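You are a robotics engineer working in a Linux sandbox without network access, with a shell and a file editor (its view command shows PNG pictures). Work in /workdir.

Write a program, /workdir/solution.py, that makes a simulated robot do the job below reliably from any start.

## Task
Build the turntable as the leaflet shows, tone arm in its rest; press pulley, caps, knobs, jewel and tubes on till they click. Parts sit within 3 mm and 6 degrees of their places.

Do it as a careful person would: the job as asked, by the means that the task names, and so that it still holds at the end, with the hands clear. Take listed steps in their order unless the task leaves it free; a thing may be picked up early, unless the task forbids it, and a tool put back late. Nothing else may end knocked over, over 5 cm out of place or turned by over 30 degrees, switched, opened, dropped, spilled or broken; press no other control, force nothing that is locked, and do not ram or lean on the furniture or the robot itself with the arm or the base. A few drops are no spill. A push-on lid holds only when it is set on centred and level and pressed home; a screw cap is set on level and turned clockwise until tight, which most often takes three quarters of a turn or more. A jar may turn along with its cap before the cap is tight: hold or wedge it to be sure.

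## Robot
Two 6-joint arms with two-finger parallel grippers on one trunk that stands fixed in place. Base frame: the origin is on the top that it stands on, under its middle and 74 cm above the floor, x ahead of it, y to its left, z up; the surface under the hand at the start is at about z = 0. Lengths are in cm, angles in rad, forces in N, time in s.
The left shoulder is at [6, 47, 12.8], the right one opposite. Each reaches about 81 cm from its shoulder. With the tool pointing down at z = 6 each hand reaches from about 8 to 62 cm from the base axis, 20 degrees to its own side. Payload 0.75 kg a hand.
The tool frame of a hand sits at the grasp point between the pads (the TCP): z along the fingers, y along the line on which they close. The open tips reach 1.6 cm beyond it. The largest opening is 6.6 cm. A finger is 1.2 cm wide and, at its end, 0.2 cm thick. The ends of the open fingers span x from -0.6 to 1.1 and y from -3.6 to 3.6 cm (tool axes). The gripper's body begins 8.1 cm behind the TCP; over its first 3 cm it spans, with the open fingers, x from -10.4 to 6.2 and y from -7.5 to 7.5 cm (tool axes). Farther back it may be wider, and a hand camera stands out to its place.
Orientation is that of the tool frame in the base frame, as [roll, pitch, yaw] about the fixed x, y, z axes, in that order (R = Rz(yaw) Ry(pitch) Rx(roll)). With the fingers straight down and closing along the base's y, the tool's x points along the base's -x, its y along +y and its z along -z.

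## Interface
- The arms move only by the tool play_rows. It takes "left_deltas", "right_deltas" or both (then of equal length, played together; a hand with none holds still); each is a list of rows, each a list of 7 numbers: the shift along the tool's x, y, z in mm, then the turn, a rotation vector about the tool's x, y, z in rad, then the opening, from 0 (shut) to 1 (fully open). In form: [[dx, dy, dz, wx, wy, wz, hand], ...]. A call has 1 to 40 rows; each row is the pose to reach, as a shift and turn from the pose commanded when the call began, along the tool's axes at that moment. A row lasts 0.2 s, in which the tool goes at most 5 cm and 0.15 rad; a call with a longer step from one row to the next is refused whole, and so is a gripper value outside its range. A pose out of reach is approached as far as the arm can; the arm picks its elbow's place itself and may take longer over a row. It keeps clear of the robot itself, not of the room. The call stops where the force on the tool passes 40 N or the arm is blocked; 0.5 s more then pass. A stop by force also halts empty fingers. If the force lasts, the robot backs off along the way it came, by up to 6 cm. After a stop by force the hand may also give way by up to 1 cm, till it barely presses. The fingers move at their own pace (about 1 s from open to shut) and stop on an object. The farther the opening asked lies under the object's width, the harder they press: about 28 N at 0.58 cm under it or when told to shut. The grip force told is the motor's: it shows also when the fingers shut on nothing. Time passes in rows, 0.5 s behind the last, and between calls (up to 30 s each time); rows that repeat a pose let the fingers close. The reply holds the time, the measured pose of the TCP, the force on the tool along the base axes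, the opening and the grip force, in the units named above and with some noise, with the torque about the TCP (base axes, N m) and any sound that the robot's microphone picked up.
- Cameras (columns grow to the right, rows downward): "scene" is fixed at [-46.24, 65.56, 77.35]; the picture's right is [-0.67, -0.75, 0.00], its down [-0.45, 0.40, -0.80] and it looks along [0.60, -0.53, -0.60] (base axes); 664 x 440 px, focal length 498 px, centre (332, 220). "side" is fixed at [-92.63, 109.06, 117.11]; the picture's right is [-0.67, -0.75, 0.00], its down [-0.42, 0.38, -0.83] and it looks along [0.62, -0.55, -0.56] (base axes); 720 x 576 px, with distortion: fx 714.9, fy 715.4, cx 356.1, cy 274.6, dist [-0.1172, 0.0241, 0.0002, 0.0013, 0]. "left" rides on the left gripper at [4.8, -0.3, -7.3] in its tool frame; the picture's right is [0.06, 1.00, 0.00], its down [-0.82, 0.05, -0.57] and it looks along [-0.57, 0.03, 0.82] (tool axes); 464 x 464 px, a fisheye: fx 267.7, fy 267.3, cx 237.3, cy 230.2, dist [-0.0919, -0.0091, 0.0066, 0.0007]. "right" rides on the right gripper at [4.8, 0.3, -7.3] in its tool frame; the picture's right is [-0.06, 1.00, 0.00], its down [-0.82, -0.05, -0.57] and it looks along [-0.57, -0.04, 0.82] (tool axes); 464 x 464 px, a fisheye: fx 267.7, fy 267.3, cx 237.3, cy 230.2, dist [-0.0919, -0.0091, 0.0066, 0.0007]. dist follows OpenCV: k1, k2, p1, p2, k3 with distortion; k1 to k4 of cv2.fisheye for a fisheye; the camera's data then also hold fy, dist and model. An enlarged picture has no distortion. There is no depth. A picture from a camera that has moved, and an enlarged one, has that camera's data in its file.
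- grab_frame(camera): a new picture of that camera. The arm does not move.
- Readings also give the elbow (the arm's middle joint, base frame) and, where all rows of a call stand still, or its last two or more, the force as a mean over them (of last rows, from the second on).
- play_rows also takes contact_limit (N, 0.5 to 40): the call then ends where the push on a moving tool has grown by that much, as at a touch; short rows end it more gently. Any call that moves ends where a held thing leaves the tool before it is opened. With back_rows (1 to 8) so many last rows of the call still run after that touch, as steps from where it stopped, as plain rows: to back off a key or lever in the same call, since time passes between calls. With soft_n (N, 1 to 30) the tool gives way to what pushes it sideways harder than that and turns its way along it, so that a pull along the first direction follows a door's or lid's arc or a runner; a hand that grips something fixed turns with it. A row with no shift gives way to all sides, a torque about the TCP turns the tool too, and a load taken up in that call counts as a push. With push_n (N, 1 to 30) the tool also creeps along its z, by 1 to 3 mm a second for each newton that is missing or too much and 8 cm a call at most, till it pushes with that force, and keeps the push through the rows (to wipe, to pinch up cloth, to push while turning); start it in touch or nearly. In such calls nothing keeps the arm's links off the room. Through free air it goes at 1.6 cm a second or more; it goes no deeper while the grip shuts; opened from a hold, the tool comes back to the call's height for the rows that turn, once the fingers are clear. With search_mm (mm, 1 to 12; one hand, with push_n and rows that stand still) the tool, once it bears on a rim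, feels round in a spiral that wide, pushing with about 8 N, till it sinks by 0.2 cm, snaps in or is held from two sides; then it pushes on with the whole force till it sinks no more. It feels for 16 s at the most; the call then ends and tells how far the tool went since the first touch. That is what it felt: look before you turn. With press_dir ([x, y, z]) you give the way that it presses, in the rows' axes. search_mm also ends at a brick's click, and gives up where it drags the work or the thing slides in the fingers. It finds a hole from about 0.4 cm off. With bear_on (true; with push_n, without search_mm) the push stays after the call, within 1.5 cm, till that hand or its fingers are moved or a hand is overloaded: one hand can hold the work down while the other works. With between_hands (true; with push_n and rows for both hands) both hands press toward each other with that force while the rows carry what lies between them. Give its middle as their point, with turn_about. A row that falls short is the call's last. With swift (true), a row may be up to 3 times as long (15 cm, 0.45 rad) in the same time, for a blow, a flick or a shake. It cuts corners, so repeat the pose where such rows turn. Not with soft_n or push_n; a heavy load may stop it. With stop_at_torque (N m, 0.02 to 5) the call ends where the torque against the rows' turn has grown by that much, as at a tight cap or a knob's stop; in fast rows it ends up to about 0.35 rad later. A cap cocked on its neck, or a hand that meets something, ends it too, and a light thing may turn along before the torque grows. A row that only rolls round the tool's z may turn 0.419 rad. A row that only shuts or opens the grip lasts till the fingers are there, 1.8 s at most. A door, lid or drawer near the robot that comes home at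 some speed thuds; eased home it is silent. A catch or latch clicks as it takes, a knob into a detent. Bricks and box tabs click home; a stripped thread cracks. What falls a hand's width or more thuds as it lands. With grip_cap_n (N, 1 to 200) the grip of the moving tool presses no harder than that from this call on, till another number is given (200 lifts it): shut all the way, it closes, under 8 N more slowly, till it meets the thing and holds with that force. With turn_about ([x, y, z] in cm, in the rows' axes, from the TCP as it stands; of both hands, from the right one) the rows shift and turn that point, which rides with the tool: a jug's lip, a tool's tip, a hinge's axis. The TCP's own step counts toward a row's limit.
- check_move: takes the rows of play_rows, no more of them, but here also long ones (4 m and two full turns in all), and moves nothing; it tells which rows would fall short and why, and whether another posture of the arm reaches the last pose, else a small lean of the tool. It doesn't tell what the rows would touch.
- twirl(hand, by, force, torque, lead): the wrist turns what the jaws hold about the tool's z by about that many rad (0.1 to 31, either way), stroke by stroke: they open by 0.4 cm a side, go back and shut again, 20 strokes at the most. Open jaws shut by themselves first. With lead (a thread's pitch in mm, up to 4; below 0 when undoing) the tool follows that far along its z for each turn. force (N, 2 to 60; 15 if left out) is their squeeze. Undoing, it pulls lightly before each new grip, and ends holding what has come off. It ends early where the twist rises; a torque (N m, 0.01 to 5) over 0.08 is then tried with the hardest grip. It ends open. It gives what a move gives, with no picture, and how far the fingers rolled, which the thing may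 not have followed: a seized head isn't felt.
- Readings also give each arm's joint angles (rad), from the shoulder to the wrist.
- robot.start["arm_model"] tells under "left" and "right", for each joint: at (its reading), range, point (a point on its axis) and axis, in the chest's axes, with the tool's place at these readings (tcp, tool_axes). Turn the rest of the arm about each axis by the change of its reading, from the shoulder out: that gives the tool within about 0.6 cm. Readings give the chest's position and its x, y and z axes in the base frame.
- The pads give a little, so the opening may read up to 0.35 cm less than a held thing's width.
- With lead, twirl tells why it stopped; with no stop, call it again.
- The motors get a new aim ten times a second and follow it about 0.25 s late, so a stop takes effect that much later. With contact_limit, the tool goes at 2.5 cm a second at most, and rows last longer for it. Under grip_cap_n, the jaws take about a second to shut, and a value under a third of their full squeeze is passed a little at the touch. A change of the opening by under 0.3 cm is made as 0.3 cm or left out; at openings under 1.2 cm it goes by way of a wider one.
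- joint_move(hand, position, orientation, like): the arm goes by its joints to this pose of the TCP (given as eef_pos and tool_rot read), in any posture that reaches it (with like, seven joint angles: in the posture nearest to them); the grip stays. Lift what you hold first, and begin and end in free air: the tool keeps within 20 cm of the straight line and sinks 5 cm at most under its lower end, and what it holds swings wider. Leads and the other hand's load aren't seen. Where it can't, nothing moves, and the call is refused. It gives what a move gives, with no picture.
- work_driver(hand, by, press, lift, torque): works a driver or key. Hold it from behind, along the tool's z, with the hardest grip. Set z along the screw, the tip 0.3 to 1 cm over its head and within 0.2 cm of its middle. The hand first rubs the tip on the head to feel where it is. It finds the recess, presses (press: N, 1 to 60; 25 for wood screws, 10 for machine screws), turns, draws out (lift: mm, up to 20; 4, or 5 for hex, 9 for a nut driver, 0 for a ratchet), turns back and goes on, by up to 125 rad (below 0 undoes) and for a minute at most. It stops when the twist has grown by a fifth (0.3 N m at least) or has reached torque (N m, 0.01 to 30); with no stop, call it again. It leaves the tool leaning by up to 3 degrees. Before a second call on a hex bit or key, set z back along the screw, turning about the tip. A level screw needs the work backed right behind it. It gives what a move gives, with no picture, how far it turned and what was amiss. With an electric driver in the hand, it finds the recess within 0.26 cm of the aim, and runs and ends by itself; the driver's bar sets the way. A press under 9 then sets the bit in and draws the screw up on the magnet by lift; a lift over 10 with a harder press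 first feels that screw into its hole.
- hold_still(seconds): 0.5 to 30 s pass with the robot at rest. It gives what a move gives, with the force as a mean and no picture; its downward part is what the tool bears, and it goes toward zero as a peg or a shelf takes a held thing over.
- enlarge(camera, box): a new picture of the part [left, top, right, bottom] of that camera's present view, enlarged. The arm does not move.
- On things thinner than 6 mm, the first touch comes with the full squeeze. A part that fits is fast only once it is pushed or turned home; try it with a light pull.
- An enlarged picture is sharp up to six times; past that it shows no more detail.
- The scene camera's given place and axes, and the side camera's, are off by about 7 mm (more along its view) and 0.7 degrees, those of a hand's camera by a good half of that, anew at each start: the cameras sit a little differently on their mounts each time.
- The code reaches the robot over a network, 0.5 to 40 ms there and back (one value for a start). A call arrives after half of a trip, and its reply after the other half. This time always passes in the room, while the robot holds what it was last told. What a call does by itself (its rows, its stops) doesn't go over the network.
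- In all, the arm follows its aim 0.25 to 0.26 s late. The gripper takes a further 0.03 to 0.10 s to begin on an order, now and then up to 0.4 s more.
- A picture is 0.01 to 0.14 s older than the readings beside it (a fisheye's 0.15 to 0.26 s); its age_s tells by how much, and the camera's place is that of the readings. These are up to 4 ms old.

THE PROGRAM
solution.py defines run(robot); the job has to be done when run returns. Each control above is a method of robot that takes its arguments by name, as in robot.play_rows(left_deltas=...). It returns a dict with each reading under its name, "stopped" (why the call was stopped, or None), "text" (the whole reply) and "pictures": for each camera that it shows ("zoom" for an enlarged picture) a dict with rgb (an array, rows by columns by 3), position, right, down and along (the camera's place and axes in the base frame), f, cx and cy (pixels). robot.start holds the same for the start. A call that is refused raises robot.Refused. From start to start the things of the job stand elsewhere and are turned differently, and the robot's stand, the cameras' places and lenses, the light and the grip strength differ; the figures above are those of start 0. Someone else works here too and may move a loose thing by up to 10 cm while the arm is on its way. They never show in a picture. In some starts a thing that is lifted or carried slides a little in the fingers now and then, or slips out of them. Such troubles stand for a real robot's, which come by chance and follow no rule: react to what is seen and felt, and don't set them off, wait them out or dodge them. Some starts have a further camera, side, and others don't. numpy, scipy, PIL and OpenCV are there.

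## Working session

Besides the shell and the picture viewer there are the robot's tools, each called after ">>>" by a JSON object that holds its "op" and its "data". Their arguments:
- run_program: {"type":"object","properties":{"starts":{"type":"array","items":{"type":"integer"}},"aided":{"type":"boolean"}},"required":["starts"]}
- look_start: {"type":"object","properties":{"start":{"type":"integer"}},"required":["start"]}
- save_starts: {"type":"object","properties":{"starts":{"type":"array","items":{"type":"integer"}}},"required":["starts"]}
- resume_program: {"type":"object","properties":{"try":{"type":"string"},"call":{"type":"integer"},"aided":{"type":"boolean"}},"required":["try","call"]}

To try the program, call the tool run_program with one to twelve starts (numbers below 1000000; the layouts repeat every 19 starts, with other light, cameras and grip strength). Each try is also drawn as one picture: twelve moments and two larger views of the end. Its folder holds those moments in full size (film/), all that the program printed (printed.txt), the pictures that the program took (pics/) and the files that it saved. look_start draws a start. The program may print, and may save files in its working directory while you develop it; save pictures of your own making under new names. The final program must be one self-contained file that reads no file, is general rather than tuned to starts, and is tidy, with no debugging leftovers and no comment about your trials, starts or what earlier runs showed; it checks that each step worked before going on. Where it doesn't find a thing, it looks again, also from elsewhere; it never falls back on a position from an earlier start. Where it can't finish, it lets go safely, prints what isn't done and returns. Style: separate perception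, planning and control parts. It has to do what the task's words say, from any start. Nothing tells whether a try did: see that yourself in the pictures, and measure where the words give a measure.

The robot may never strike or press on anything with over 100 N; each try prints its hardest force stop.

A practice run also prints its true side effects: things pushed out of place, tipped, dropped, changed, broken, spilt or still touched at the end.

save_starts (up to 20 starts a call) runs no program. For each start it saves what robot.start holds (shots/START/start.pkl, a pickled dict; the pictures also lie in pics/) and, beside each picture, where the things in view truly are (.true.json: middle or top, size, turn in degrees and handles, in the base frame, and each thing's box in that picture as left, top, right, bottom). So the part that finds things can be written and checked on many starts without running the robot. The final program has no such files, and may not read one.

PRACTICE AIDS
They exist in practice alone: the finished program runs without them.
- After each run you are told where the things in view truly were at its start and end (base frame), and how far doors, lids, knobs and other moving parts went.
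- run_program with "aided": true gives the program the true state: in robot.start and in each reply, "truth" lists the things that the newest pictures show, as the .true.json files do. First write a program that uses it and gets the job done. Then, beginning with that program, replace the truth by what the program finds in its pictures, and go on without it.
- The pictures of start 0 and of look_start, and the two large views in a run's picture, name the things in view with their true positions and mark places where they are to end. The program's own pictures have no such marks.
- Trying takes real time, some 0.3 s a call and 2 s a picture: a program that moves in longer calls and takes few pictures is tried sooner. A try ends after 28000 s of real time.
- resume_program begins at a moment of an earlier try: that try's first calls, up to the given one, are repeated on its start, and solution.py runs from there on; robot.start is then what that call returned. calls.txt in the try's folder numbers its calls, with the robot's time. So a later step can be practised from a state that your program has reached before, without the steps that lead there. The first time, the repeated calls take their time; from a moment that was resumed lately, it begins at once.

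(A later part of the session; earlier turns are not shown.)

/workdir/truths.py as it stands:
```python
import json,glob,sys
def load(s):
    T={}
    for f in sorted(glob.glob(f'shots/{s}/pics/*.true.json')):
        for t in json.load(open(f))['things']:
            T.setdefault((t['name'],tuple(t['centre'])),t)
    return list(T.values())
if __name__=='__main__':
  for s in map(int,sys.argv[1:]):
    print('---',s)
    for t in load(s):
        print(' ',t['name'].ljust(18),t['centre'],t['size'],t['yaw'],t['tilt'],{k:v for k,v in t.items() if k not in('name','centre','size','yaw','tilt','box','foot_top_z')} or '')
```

>>> {"op": "run_program", "data": {"starts": [1], "aided": true}}

```text
start 1: the program ran to its end; ended at 0 s after 6 calls; force stops 0; side effects: none; picture: runs/002_start1/film.png
truly, at the start (base frame, cm): turntable plinth middle [31.6, -2.3, 5.5], turned -92.0 degrees; motor middle [23.4, 26.9, 2.3], turned -127.0 degrees; idler wheel middle [14.6, 2.2, 0.5], turned 172.0 degrees; thrust bearing middle [16.2, 26.1, 0.6], turned -74.0 degrees; drive drum middle [16.9, 35.8, 1.3], turned 58.0 degrees; platter middle [41.1, 33.9, 1.9], turned -103.0 degrees; counterweight middle [8.5, -15.9, 0.7], turned 97.0 degrees; arm rest middle [55.0, -29.9, 2.9], turned -40.0 degrees; arm pillar middle [35.4, -32.5, 2.9], turned 100.0 degrees; capacitor middle [9.5, -20.4, 1.9], turned 125.0 degrees; tone arm middle [24.4, -40.0, 1.6], turned -171.0 degrees; motor pulley middle [8.4, -34.3, 0.7], turned 110.0 degrees; idler cap middle [34.4, -51.9, 0.6], turned 56.0 degrees; spindle cap middle [60.2, -29.3, 0.7], turned -126.0 degrees; lamp jewel middle [44.7, -24.7, 0.7], turned 111.0 degrees; plain knob middle [41.3, -29.6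, 0.9], turned 76.0 degrees
truly, at the end (base frame, cm): turntable plinth middle [31.6, -2.3, 5.5], turned -92.0 degrees; motor middle [23.4, 26.9, 2.3], turned -127.0 degrees; idler wheel middle [14.6, 2.2, 0.5], turned 172.0 degrees; thrust bearing middle [16.2, 26.1, 0.6], turned -74.0 degrees; drive drum middle [16.9, 35.8, 1.3], turned 58.0 degrees; platter middle [41.1, 33.9, 1.9], turned -103.0 degrees; counterweight middle [8.5, -15.9, 0.7], turned 97.0 degrees; arm rest middle [55.0, -29.9, 2.9], turned -40.0 degrees; arm pillar middle [35.4, -32.5, 2.9], turned 100.0 degrees; capacitor middle [9.5, -20.4, 1.9], turned 125.0 degrees; tone arm middle [24.4, -40.0, 1.6], turned -171.0 degrees; motor pulley middle [8.4, -34.3, 0.7], turned 110.0 degrees; idler cap middle [34.4, -51.9, 0.6], turned 56.0 degrees; spindle cap middle [60.2, -29.3, 0.7], turned -126.0 degrees; lamp jewel middle [44.7, -24.7, 0.7], turned 111.0 degrees; plain knob middle [41.3, -29.6, 0.9], turned 76.0 degrees
_z': [0.0, 4.6]}, {'name': 'idler wheel', 'centre': [14.6, 2.2, 0.5], 'size': [3.5, 3.5, 0.9], 'yaw': 172.0, 'tilt': 0, 'foot_top_z': [0.0, 0.9]}, {'name': 'thrust bearing', 'centre': [16.2, 26.1, 0.6], 'size': [2.2, 2.2, 1.2], 'yaw': -74.0, 'tilt': 0, 'foot_top_z': [0.0, 1.2]}, {'name': 'drive drum', 'centre': [16.9, 35.8, 1.3], 'size': [5.4, 5.4, 2.5], 'yaw': 58.0, 'tilt': 0, 'foot_top_z': [0.0, 2.5]}, {'name': 'platter', 'centre': [41.1, 33.9, 1.9], 'size': [18.0, 18.0, 3.8], 'yaw': -103.0, 'tilt': 0, 'foot_top_z': [0.0, 3.8]}, {'name': 'counterweight', 'centre': [8.5, -15.9, 0.7], 'size': [2.5, 2.5, 1.3], 'yaw': 97.0, 'tilt': 0, 'foot_top_z': [0.0, 1.3]}, {'name': 'arm rest', 'centre': [55.0, -29.9, 2.9], 'size': [1.9, 2.4, 5.8], 'yaw': -40.0, 'tilt': 0, 'foot_top_z': [0.0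, 5.8]}, {'name': 'arm pillar', 'centre': [35.4, -32.5, 2.9], 'size': [2.6, 2.6, 5.8], 'yaw': 100.0, 'tilt': 0, 'foot_top_z': [0.0, 5.8]}, {'name': 'capacitor', 'centre': [9.5, -20.4, 1.9], 'size': [2.0, 2.0, 3.8], 'yaw': 125.0, 'tilt': 0, 'foot_top_z': [0.0, 3.8]}, {'name': 'tone arm', 'centre': [24.4, -40.0, 1.6], 'size': [2.2, 19.5, 3.1], 'yaw': -171.0, 'tilt': 0, 'foot_top_z': [0.0, 3.1]}, {'name': 'motor pulley', 'centre': [8.4, -34.3, 0.7], 'size': [1.5, 1.5, 1.4], 'yaw': 110.0, 'tilt': 0, 'foot_top_z': [0.0, 1.4]}, {'name': 'idler cap', 'centre': [34.4, -51.9, 0.6], 'size': [1.4, 1.4, 1.1], 'yaw': 56.0, 'tilt': 0, 'foot_top_z': [0.0, 1.1]}, {'name': 'spindle cap', 'centre': [60.2, -29.3, 0.7], 'size': [1.9, 1.9, 1.4], 'yaw': -126.0, 'tilt': 0, 'foot_top_z': [0.0, 1.4]}, {'name': 'lamp jewel', 'centre': [44.7, -24.7, 0.7], 'size': [1.6, 1.6, 1.4], 'yaw': 111.0, 'tilt': 0, 'foot_top_z': [0.0, 1.4]}, {'name': 'plain knob', 'centre': [41.3, -29.6, 0.9], 'size': [2.3, 2.3, 1.8], 'yaw': 76.0, 'tilt': 0, 'foot_top_z': [0.0, 1.8]}]
3.16 times; it has an f, cx and cy of its own
{'position': array([  7.11,  -2.04, 119.37]), 'right': array([-0.096 , -0.9954,  0.    ]), 'down': array([-0.9867,  0.0951, -0.1319]), 'along': array([ 0.1312, -0.0127, -0.9913]), 'f': 1577.2, 'cx': 417.4, 'cy': 695.6, 'age_s': 0.105, 'rgb': (440, 664, 3)}
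taken
dict_keys(['stopped', 'text', 'taken', 'truth', 'pictures'])
1.36 times; it has an f, cx and cy of its own
{'position': array([34.9 , 46.55, 32.52]), 'right': array([-0.0603,  0.9982,  0.004 ]), 'down': array([0.829 , 0.0478, 0.5572]), 'along': array([ 0.556 ,  0.0369, -0.8304]), 'f': 364.7, 'cx': 248.6, 'cy': 232.2, 'age_s': 0.224, 'rgb': (464, 464, 3)}
```

```bash
cd /workdir; ls -R runs/002_start1 | head -50; cat runs/002_start1/calls.txt; python3 -c "
import cv2,numpy as np,glob
fs=sorted(glob.glob('runs/002_start1/pics/*zoom.png'))
print(fs)
ims=[cv2.imread(f) for f in fs[:4]]
print([i.shape for i in ims])
ims=[cv2.copyMakeBorder(i,0,440-i.shape[0],0,664-i.shape[1],0) for i in ims]
cv2.imwrite('/tmp/a.png',np.vstack([np.hstack(ims[:2]),np.hstack(ims[2:])]))
"
```

```text
runs/002_start1:
calls.txt
film
film.png
pics
printed.txt
solution.py

runs/002_start1/film:
00_0s.png
01_0s.png
02_0s.png
03_0s.png
04_0s.png
05_0s.png
06_0s.png
07_0s.png
08_0s.png
09_0s.png
10_0s.png
11_0s.png

runs/002_start1/pics:
000_left.json
000_left.png
000_right.json
000_right.png
000_scene.json
000_scene.png
000_side.json
000_side.png
001_zoom.json
001_zoom.png
002_zoom.json
002_zoom.png
003_zoom.json
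003_zoom.png
004_zoom.json
004_zoom.png
005_left.json
005_left.png
006_zoom.json
006_zoom.png
1 0.1 s enlarge
2 0.1 s enlarge
3 0.1 s enlarge
4 0.1 s enlarge
5 0.1 s grab_frame
6 0.1 s enlarge
['runs/002_start1/pics/001_zoom.png', 'runs/002_start1/pics/002_zoom.png', 'runs/002_start1/pics/003_zoom.png', 'runs/002_start1/pics/004_zoom.png', 'runs/002_start1/pics/006_zoom.png']
[(440, 664, 3), (440, 664, 3), (440, 664, 3), (440, 664, 3)]
```

View /tmp/a.png

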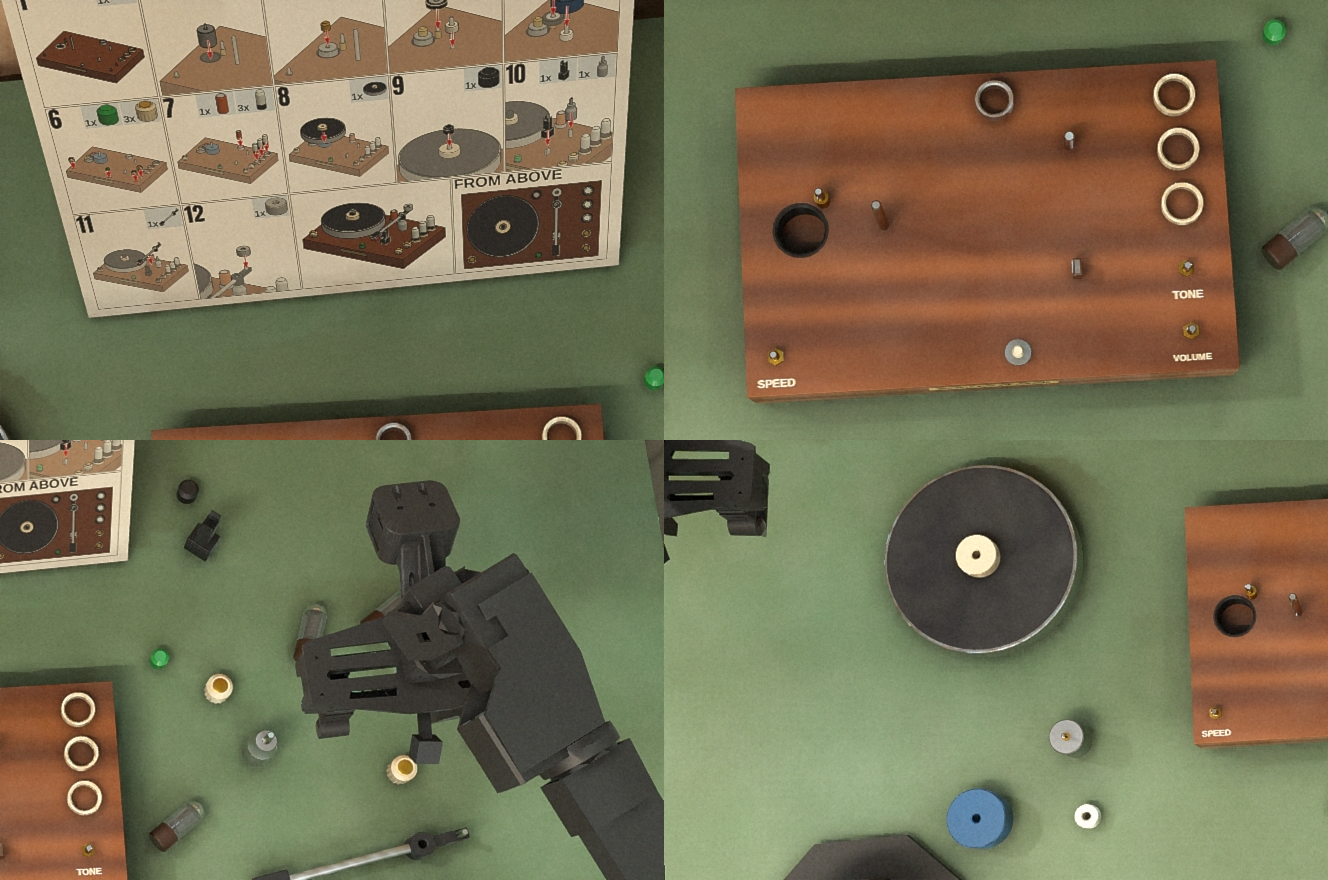

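```bash
cd /workdir; cat > solution.py <<'E'
import numpy as np, cv2
from scipy.spatial.transform import Rotation as Ro
def run(robot):
    # look at the leaflet with the left hand
    r=robot.joint_move(hand='left',position=[36,0,26],orientation=list((Ro.from_euler('y',-0.55)*Ro.from_euler('xyz',[np.pi,0,np.pi])).as_euler('xyz')))
    print(r['text'])
    r=robot.hold_still(seconds=0.5)
    print(r['text'])
    r=robot.grab_frame(camera='left')
    for y in (130,200,270):
        for x in (90,160,230,300):
            robot.enlarge(camera='left',box=[x,y,x+85,y+85])
E
```

```text
(no output)
```

>>> {"op": "run_program", "data": {"starts": [1]}}

```text
start 1: the program ran to its end; ended at 3 s after 15 calls; force stops 0; side effects: none; picture: runs/003_start1/film.png
truly, at the start (base frame, cm): turntable plinth middle [31.6, -2.3, 5.5], turned -92.0 degrees; motor middle [23.4, 26.9, 2.3], turned -127.0 degrees; idler wheel middle [14.6, 2.2, 0.5], turned 172.0 degrees; thrust bearing middle [16.2, 26.1, 0.6], turned -74.0 degrees; drive drum middle [16.9, 35.8, 1.3], turned 58.0 degrees; platter middle [41.1, 33.9, 1.9], turned -103.0 degrees; counterweight middle [8.5, -15.9, 0.7], turned 97.0 degrees; arm rest middle [55.0, -29.9, 2.9], turned -40.0 degrees; arm pillar middle [35.4, -32.5, 2.9], turned 100.0 degrees; capacitor middle [9.5, -20.4, 1.9], turned 125.0 degrees; tone arm middle [24.4, -40.0, 1.6], turned -171.0 degrees; motor pulley middle [8.4, -34.3, 0.7], turned 110.0 degrees; idler cap middle [34.4, -51.9, 0.6], turned 56.0 degrees; spindle cap middle [60.2, -29.3, 0.7], turned -126.0 degrees; lamp jewel middle [44.7, -24.7, 0.7], turned 111.0 degrees; plain knob middle [41.3, -29.6, 0.9], turned 76.0 degrees
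truly, at the end (base frame, cm): turntable plinth middle [31.6, -2.3, 5.5], turned -92.0 degrees; motor middle [23.4, 26.9, 2.3], turned -127.0 degrees; idler wheel middle [14.6, 2.2, 0.5], turned 172.0 degrees; thrust bearing middle [16.2, 26.1, 0.6], turned -74.0 degrees; drive drum middle [16.9, 35.8, 1.3], turned 58.0 degrees; platter middle [41.1, 33.9, 1.9], turned -103.0 degrees; counterweight middle [8.5, -15.9, 0.7], turned 97.0 degrees; arm rest middle [55.0, -29.9, 2.9], turned -40.0 degrees; arm pillar middle [35.4, -32.5, 2.9], turned 100.0 degrees; capacitor middle [9.5, -20.4, 1.9], turned 125.0 degrees; tone arm middle [24.4, -40.0, 1.6], turned -171.0 degrees; motor pulley middle [8.4, -34.3, 0.7], turned 110.0 degrees; idler cap middle [34.4, -51.9, 0.6], turned 56.0 degrees; spindle cap middle [60.2, -29.3, 0.7], turned -126.0 degrees; lamp jewel middle [44.7, -24.7, 0.7], turned 111.0 degrees; plain knob middle [41.3, -29.6, 0.9], turned 76.0 degrees
time_s: 2.0
left_eef_pos: [35.8, -0.07, 24.8]
left_tool_rot: [3.114, 0.529, 3.117]
left_contact_force: [-6.0, 13.6, -6.7]
left_wrist_torque: [0.02, 0.06, -0.11]
left_opening: 6.6
left_grip_force: 0.1
left_joint angles: [1.176, 0.635, 0.0, 0.644, -0.492, 1.648, 1.066]
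left_elbow: [14.7, 26.2, 33.41]
right_eef_pos: [31.05, -34.93, 25.8]
right_tool_rot: [-3.133, -0.016, -3.14]
right_contact_force: [0.3, 0.3, 1.0]
right_wrist_torque: [0.01, 0.09, 0.01]
right_opening: 6.6
right_grip_force: 0.0
right_joint angles: [0.45, -0.251, 0.0, 1.742, 0.0, 1.67, 0.449]
right_elbow: [4.49, -47.68, 43.29]
chest position: [-0.01, 0.0, 12.81]
chest axes: [[1.0, 0.0, 0.0], [0.0, 1.0, 0.0], [0.0, 0.0, 1.0]]
time_s: 3.1
left_eef_pos: [35.82, -0.07, 24.81]
left_tool_rot: [3.114, 0.529, 3.119]
left_contact_force: [-5.8, 14.3, -5.6]
left_mean force: [-5.58, 14.06, -6.31]
left_wrist_torque: [-0.04, 0.07, -0.09]
left_opening: 6.6
left_grip_force: 0.1
left_joint angles: [1.176, 0.635, 0.0, 0.644, -0.494, 1.648, 1.068]
left_elbow: [14.69, 26.1, 33.4]
right_eef_pos: [31.05, -34.93, 25.8]
right_tool_rot: [-3.133, -0.016, -3.14]
right_contact_force: [0.6, 0.3, 0.9]
right_mean force: [1.17, 0.59, 0.93]
right_wrist_torque: [0.02, 0.1, -0.02]
right_opening: 6.6
right_grip_force: 0.0
right_joint angles: [0.45, -0.251, 0.0, 1.742, 0.0, 1.67, 0.449]
right_elbow: [4.49, -47.68, 43.29]
chest position: [-0.01, 0.0, 12.81]
chest axes: [[1.0, 0.0, 0.0], [0.0, 1.0, 0.0], [0.0, 0.0, 1.0]]
```

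```bash
cd /workdir; cat > mont.py <<'E'
import cv2,numpy as np,glob,sys
def mont(ims,n,out='/tmp/a.png',scale=1,labels=None):
    ims=[cv2.imread(i) if isinstance(i,str) else i for i in ims]
    if scale!=1: ims=[cv2.resize(i,None,fx=scale,fy=scale,interpolation=cv2.INTER_AREA if scale<1 else cv2.INTER_CUBIC) for i in ims]
    ims=[cv2.cvtColor(i,cv2.COLOR_GRAY2BGR) if i.ndim==2 else i.copy() for i in ims]
    if labels:
        for i,l in zip(ims,labels): cv2.putText(i,str(l),(3,14),0,0.45,(0,255,255),1,cv2.LINE_AA)
    H=max(i.shape[0] for i in ims);W=max(i.shape[1] for i in ims)
    ims=[cv2.copyMakeBorder(i,0,H-i.shape[0],0,W-i.shape[1],0) for i in ims]
    while len(ims)%n: ims.append(np.zeros((H,W,3),np.uint8))
    cv2.imwrite(out,np.vstack([np.hstack(ims[i:i+n]) for i in range(0,len(ims),n)]))
if __name__=='__main__':
    fs=sys.argv[3:]
    mont(fs,int(sys.argv[1]),scale=float(sys.argv[2]),labels=[f.split('/')[-1][:-4] for f in fs])
E
python3 mont.py 4 0.8 runs/003_start1/pics/*3_left.png runs/003_start1/pics/*zoom.png
```

```text
(no output)
```

View /tmp/a.png

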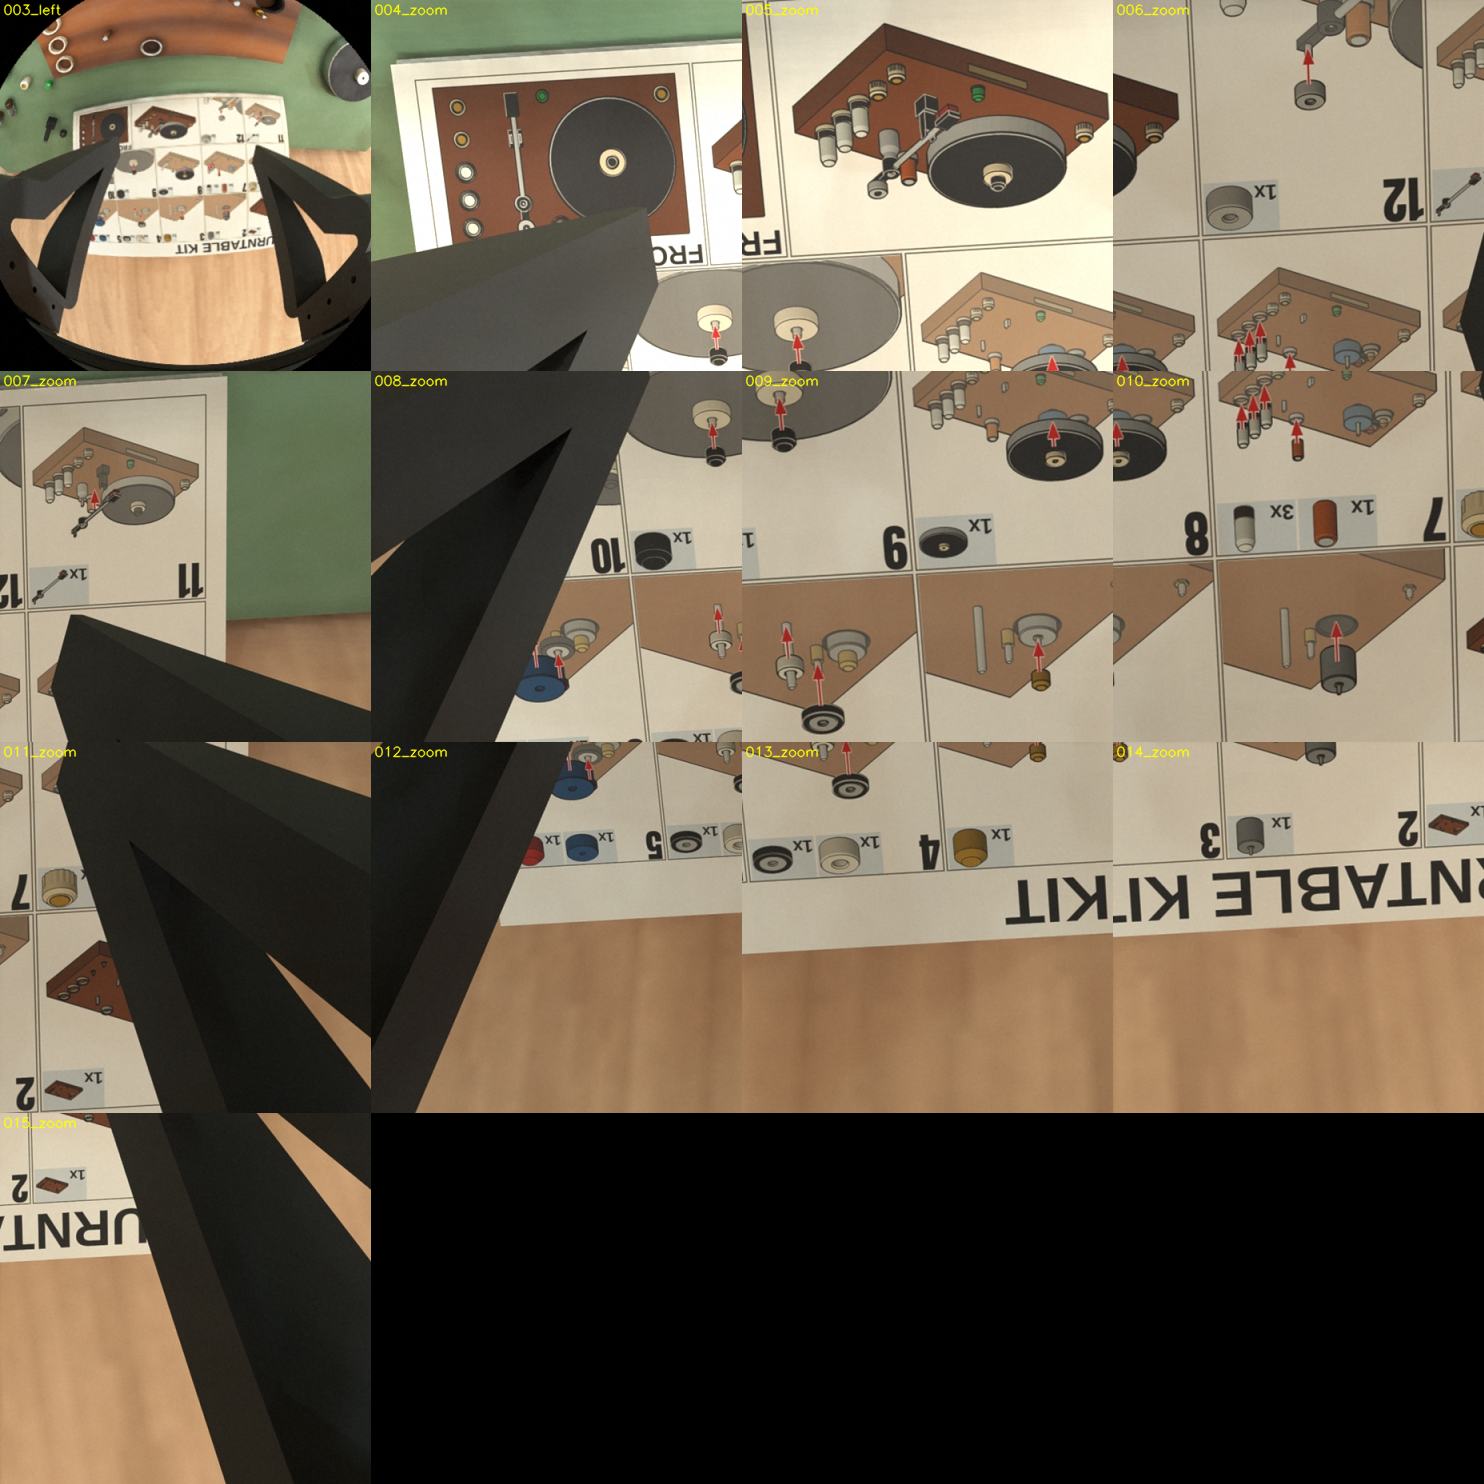

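```bash
cd /workdir; cat > solution.py <<'E'
import numpy as np, cv2
from scipy.spatial.transform import Rotation as Ro
def run(robot):
    r=robot.joint_move(hand='left',position=[44,3,34],orientation=list((Ro.from_euler('y',-1.2)*Ro.from_euler('xyz',[np.pi,0,np.pi])).as_euler('xyz')))
    r=robot.hold_still(seconds=0.5)
    r=robot.grab_frame(camera='left')
    for y in (10,70,130):
        for x in (60,130,200,270,340):
            robot.enlarge(camera='left',box=[x,y,x+80,y+80])
E
```

```text
(no output)
```

>>> {"op": "run_program", "data": {"starts": [1]}}

```text
start 1: the program ran to its end; ended at 3 s after 18 calls; force stops 0; side effects: none; picture: runs/004_start1/film.png
truly, at the start (base frame, cm): turntable plinth middle [31.6, -2.3, 5.5], turned -92.0 degrees; motor middle [23.4, 26.9, 2.3], turned -127.0 degrees; idler wheel middle [14.6, 2.2, 0.5], turned 172.0 degrees; thrust bearing middle [16.2, 26.1, 0.6], turned -74.0 degrees; drive drum middle [16.9, 35.8, 1.3], turned 58.0 degrees; platter middle [41.1, 33.9, 1.9], turned -103.0 degrees; counterweight middle [8.5, -15.9, 0.7], turned 97.0 degrees; arm rest middle [55.0, -29.9, 2.9], turned -40.0 degrees; arm pillar middle [35.4, -32.5, 2.9], turned 100.0 degrees; capacitor middle [9.5, -20.4, 1.9], turned 125.0 degrees; tone arm middle [24.4, -40.0, 1.6], turned -171.0 degrees; motor pulley middle [8.4, -34.3, 0.7], turned 110.0 degrees; idler cap middle [34.4, -51.9, 0.6], turned 56.0 degrees; spindle cap middle [60.2, -29.3, 0.7], turned -126.0 degrees; lamp jewel middle [44.7, -24.7, 0.7], turned 111.0 degrees; plain knob middle [41.3, -29.6, 0.9], turned 76.0 degrees
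truly, at the end (base frame, cm): turntable plinth middle [31.6, -2.3, 5.5], turned -92.0 degrees; motor middle [23.4, 26.9, 2.3], turned -127.0 degrees; idler wheel middle [14.6, 2.2, 0.5], turned 172.0 degrees; thrust bearing middle [16.2, 26.1, 0.6], turned -74.0 degrees; drive drum middle [16.9, 35.8, 1.3], turned 58.0 degrees; platter middle [41.1, 33.9, 1.9], turned -103.0 degrees; counterweight middle [8.5, -15.9, 0.7], turned 97.0 degrees; arm rest middle [55.0, -29.9, 2.9], turned -40.0 degrees; arm pillar middle [35.4, -32.5, 2.9], turned 100.0 degrees; capacitor middle [9.5, -20.4, 1.9], turned 125.0 degrees; tone arm middle [24.4, -40.0, 1.6], turned -171.0 degrees; motor pulley middle [8.4, -34.3, 0.7], turned 110.0 degrees; idler cap middle [34.4, -51.9, 0.6], turned 56.0 degrees; spindle cap middle [60.2, -29.3, 0.7], turned -126.0 degrees; lamp jewel middle [44.7, -24.7, 0.7], turned 111.0 degrees; plain knob middle [41.3, -29.6, 0.9], turned 76.0 degrees
```

```bash
cd /workdir; cat > /tmp/st.py <<'E'
import cv2,numpy as np,glob,json
fs=sorted(glob.glob('runs/004_start1/pics/*zoom.png'))
J=[json.load(open(f[:-3]+'json')) for f in fs]
for j in J[:3]+J[-2:]: print(j)
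pos=np.array(J[0]['position'])
# virtual camera looking at leaflet
a=np.array([62,0,9.])-pos; a/=np.linalg.norm(a)
r=np.cross(a,[0,0,1.]); r/=np.linalg.norm(r); d=np.cross(a,r)
W,H,f=1900,1400,1500
u,v=np.meshgrid(np.arange(W)-W/2,np.arange(H)-H/2)
D=u[...,None]*r+v[...,None]*d+f*a
out=np.zeros((H,W,3),np.uint8); best=np.full((H,W),1e9)
for fn,j in zip(fs,J):
    im=cv2.imread(fn)
    z=D@np.array(j['along']); x=D@np.array(j['right'])/z*j['f']+j['cx']; y=D@np.array(j['down'])/z*j['f']+j['cy']
    w=cv2.remap(im,x.astype('f4'),y.astype('f4'),cv2.INTER_LINEAR)
    s=np.maximum(abs(x-im.shape[1]/2)/im.shape[1],abs(y-im.shape[0]/2)/im.shape[0]); m=(s<best)&(s<.5)&(z>0)
    out[m]=w[m]; best[m]=s[m]
cv2.imwrite('/tmp/a.png',out)
E
python3 /tmp/st.py
```

```text
{'position': [35.33, 2.61, 31.04], 'right': [-0.0233, 0.9993, -0.0286], 'down': [-0.2173, 0.0229, 0.9759], 'along': [0.9758, 0.029, 0.2166], 'f': 273.4, 'cx': 586.2, 'cy': 586.2, 'age_s': 0.23}
{'position': [35.33, 2.61, 31.04], 'right': [-0.0233, 0.9993, -0.0286], 'down': [-0.2173, 0.0229, 0.9759], 'along': [0.9758, 0.029, 0.2166], 'f': 551.9, 'cx': 457.8, 'cy': 796.0, 'age_s': 0.216}
{'position': [35.33, 2.61, 31.04], 'right': [-0.0233, 0.9993, -0.0286], 'down': [-0.2173, 0.0229, 0.9759], 'along': [0.9758, 0.029, 0.2166], 'f': 697.1, 'cx': 220.7, 'cy': 880.8, 'age_s': 0.226}
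{'position': [35.33, 2.61, 31.04], 'right': [-0.0233, 0.9993, -0.0286], 'down': [-0.2173, 0.0229, 0.9759], 'along': [0.9758, 0.029, 0.2166], 'f': 1259.5, 'cx': -155.3, 'cy': 555.7, 'age_s': 0.207}
{'position': [35.33, 2.61, 31.04], 'right': [-0.0233, 0.9993, -0.0286], 'down': [-0.2173, 0.0229, 0.9759], 'along': [0.9758, 0.029, 0.2166], 'f': 837.3, 'cx': -344.7, 'cy': 487.8, 'age_s': 0.227}
```

View /tmp/a.png

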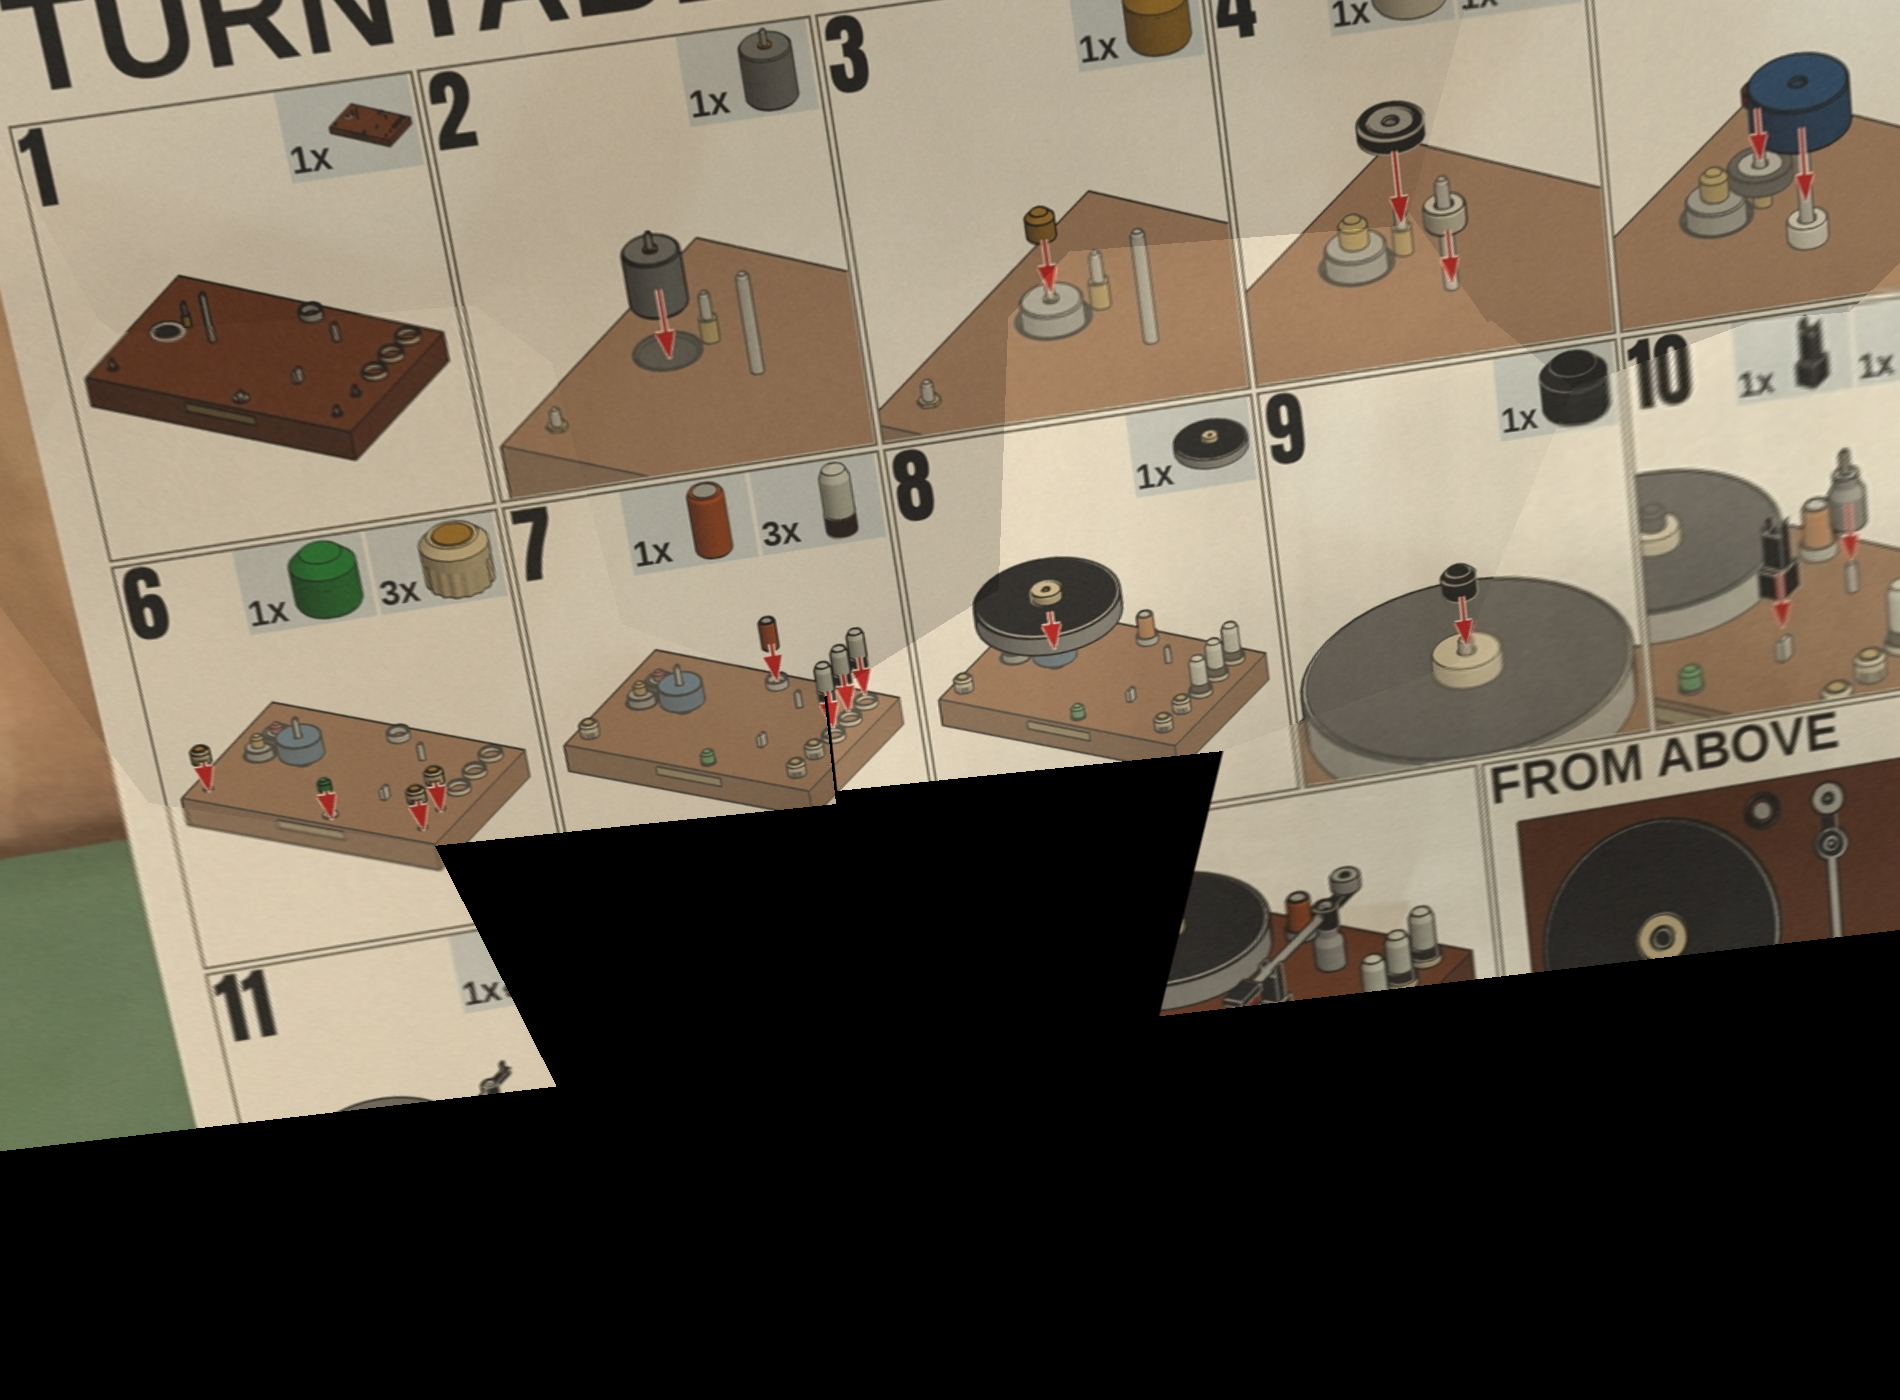

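```bash
cd /workdir; python3 mont.py 4 0.75 shots/{9,10,11,12,13,14,15,16,17,18}/pics/000_scene.png
```

```text
(no output)
```

View /tmp/a.png

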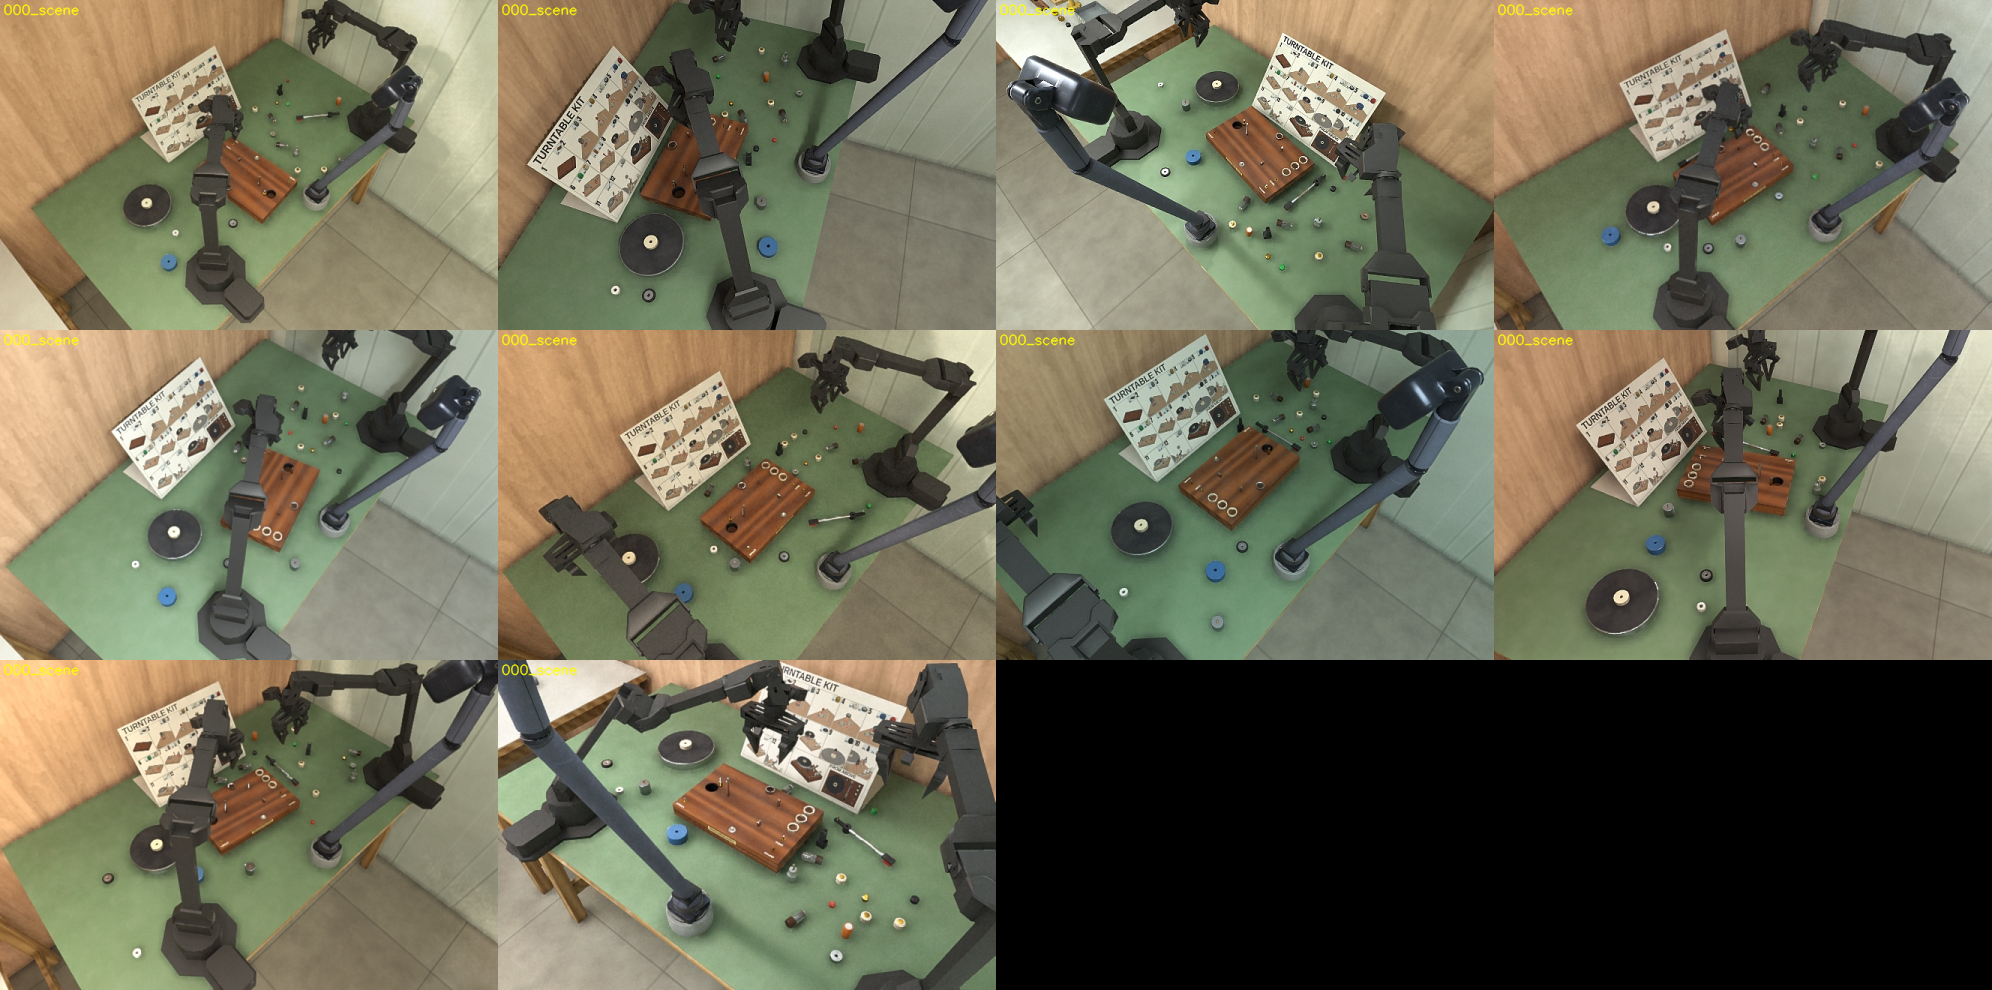

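```bash
mkdir -p /workdir/dev /workdir/exp; cd /workdir; mv mont.py truths.py dev/; cat > dev/lib0.py <<'E'
import numpy as np, cv2, pickle, time
from scipy.spatial.transform import Rotation as Ro
SIDE={'left':-1.0,'right':1.0}
UPPER=np.hypot(30,5.955); KINK=np.arctan2(5.955,30); FORE=30.0; HAND=19.97
def Rx(a): c,s=np.cos(a),np.sin(a); return np.array([[1,0,0],[0,c,-s],[0,s,c]])
def Ry(a): c,s=np.cos(a),np.sin(a); return np.array([[c,0,s],[0,1,0],[-s,0,c]])
def Rz(a): c,s=np.cos(a),np.sin(a); return np.array([[c,-s,0],[s,c,0],[0,0,1]])
def pose(R,p):
    T=np.eye(4);T[:3,:3]=R;T[:3,3]=p;return T
def inv(T): return pose(T[:3,:3].T,-T[:3,:3].T@T[:3,3])
def rv(R): return Ro.from_matrix(R).as_rotvec()
def rot(v): return Ro.from_rotvec(v).as_matrix()
def shoulder(h): return np.array([6,-47*SIDE[h],12.8])
def q6(h,q7):
    s=SIDE[h]; return np.array([s*q7[0],q7[1],q7[3],s*q7[4],q7[5],s*q7[6]])
def q7(h,q):
    s=SIDE[h]; return [s*q[0],q[1],0.0,q[2],s*q[3],q[4],s*q[5]]
def fk(h,q):
    R=Rz(q[0]); e=shoulder(h)+R@Ry(q[1]+KINK)[:,2]*UPPER
    R=R@Ry(q[1]+q[2]); w=e+R[:,2]*FORE
    R=R@Rz(q[3])@Ry(q[4])@Rz(q[5])
    return pose(R,w+R[:,2]*HAND)
def ik(h,T):
    w=T[:3,3]-HAND*T[:3,2]-shoulder(h)
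    a=np.arctan2(w[1],w[0]); r=np.hypot(w[0],w[1]); d=np.linalg.norm(w)
    c=(d*d-UPPER**2-FORE**2)/(2*UPPER*FORE)
    if abs(c)>1: return None
    b=np.arccos(c)
    s=np.arctan2(r,w[2])-np.arctan2(FORE*np.sin(b),UPPER+FORE*c)
    M=(Rz(a)@Ry(s+b)).T@T[:3,:3]
    return np.array([a,s-KINK,b+KINK,np.arctan2(M[1,2],M[0,2]),np.arccos(np.clip(M[2,2],-1,1)),np.arctan2(M[2,1],-M[2,0])])
def read(r,h): return pose(Ro.from_euler('xyz',r[h+'_tool_rot']).as_matrix(),r[h+'_eef_pos'])
def down(p,heading=0.0,tilt=0.0): return pose(Rz(heading)@Ry(np.pi-tilt),p)
class Log:
    def __init__(s,robot): s.r=robot; s.log=[('start',{},s.strip(robot.start))]; s.last=robot.start; s.cmd={h:read(robot.start,h) for h in SIDE}; s.open={h:1.0 for h in SIDE}; s.n=0
    def strip(s,r):
        r=dict(r); r['pictures']={k:{a:b for a,b in v.items() if a!='rgb'} for k,v in r.get('pictures',{}).items()}; return r
    def call(s,name,**k):
        r=getattr(s.r,name)(**k); s.n+=1; e=s.strip(r); e['n']=s.n; e['cmd']={h:s.cmd[h].copy() for h in SIDE}; s.log.append((name,k,e))
        if 'time_s' in r: s.last=r
        return r
    def jm(s,h,T):
        q=ik(h,T); old=s.cmd[h]; s.cmd[h]=T.copy()
        try: return s.call('joint_move',hand=h,position=[float(x) for x in T[:3,3]],orientation=[float(x) for x in Ro.from_matrix(T[:3,:3]).as_euler('xyz')],like=[float(x) for x in q7(h,q)])
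        except s.r.Refused as e: print('refused',e); s.cmd[h]=old
    def rows(s,h,Ts,op=None,**k):
        if op is not None: s.open[h]=op
        rows=[]
        for T in Ts:
            D=inv(s.cmd[h])@T; rows.append([*map(float,D[:3,3]*10),*map(float,rv(D[:3,:3])),s.open[h]])
        s.cmd[h]=Ts[-1].copy()
        return s.call('play_rows',**{h+'_deltas':rows},**k)
    def go(s,h,T,step=3.0,rest=0,**k):
        A=s.cmd[h]; D=inv(A)@T; w=rv(D[:3,:3]); n=max(1,int(np.ceil(max(np.linalg.norm(D[:3,3])/step,np.linalg.norm(w)/0.14))))
        return s.rows(h,[A@pose(rot(w*i/n),D[:3,3]*i/n) for i in range(1,n+1)]+[T]*rest,**k)
    def save(s): pickle.dump(s.log,open('log.pkl','wb'))
def project(c,P):
    d=np.asarray(P,float)-c['position']; x,y,z=d@c['right'],d@c['down'],d@c['along']
    if c.get('model')=='fisheye':
        r=np.hypot(x,y)+1e-12; t=np.arctan2(r,z); k=c['dist']; td=t*(1+k[0]*t**2+k[1]*t**4+k[2]*t**6+k[3]*t**8)
        return np.stack([c['f']*td*x/r+c['cx'],c['fy']*td*y/r+c['cy']],-1)
    return np.stack([c['f']*x/z+c['cx'],c.get('fy',c['f'])*y/z+c['cy']],-1)
E
cat > exp/e1.py <<'E'
def run(robot):
    L=Log(robot); t0=time.time()
    for h in SIDE:
        q=q6(h,robot.start['arm_model'][h]['at']); print(np.round(fk(h,q)[:3,3]-read(robot.start,h)[:3,3],2), np.round(ik(h,read(robot.start,h))-q,3))
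    L.jm('left',down([30,50,30],0.0)); L.jm('right',down([30,-50,30],0.0))
    r=L.call('grab_frame',camera='scene'); c=r['pictures']['scene']
    T=[t for t in robot.start['truth'] if 'plinth' in t['name']][0]
    R=Rz(np.radians(T['yaw']))
    for x,y in [(-11,3),(-11,-7),(0,7),(2,-7),(11,7),(11,-6)]:
        u=project(c,R@[x,y,0]+[*T['centre'][:2],5.5])
        L.call('enlarge',camera='scene',box=[int(u[0]-55),int(u[1]-37),int(u[0]+56),int(u[1]+37)])
    L.save(); print(time.time()-t0)
E
cat dev/lib0.py exp/e1.py > solution.py
```

```text
(no output)
```

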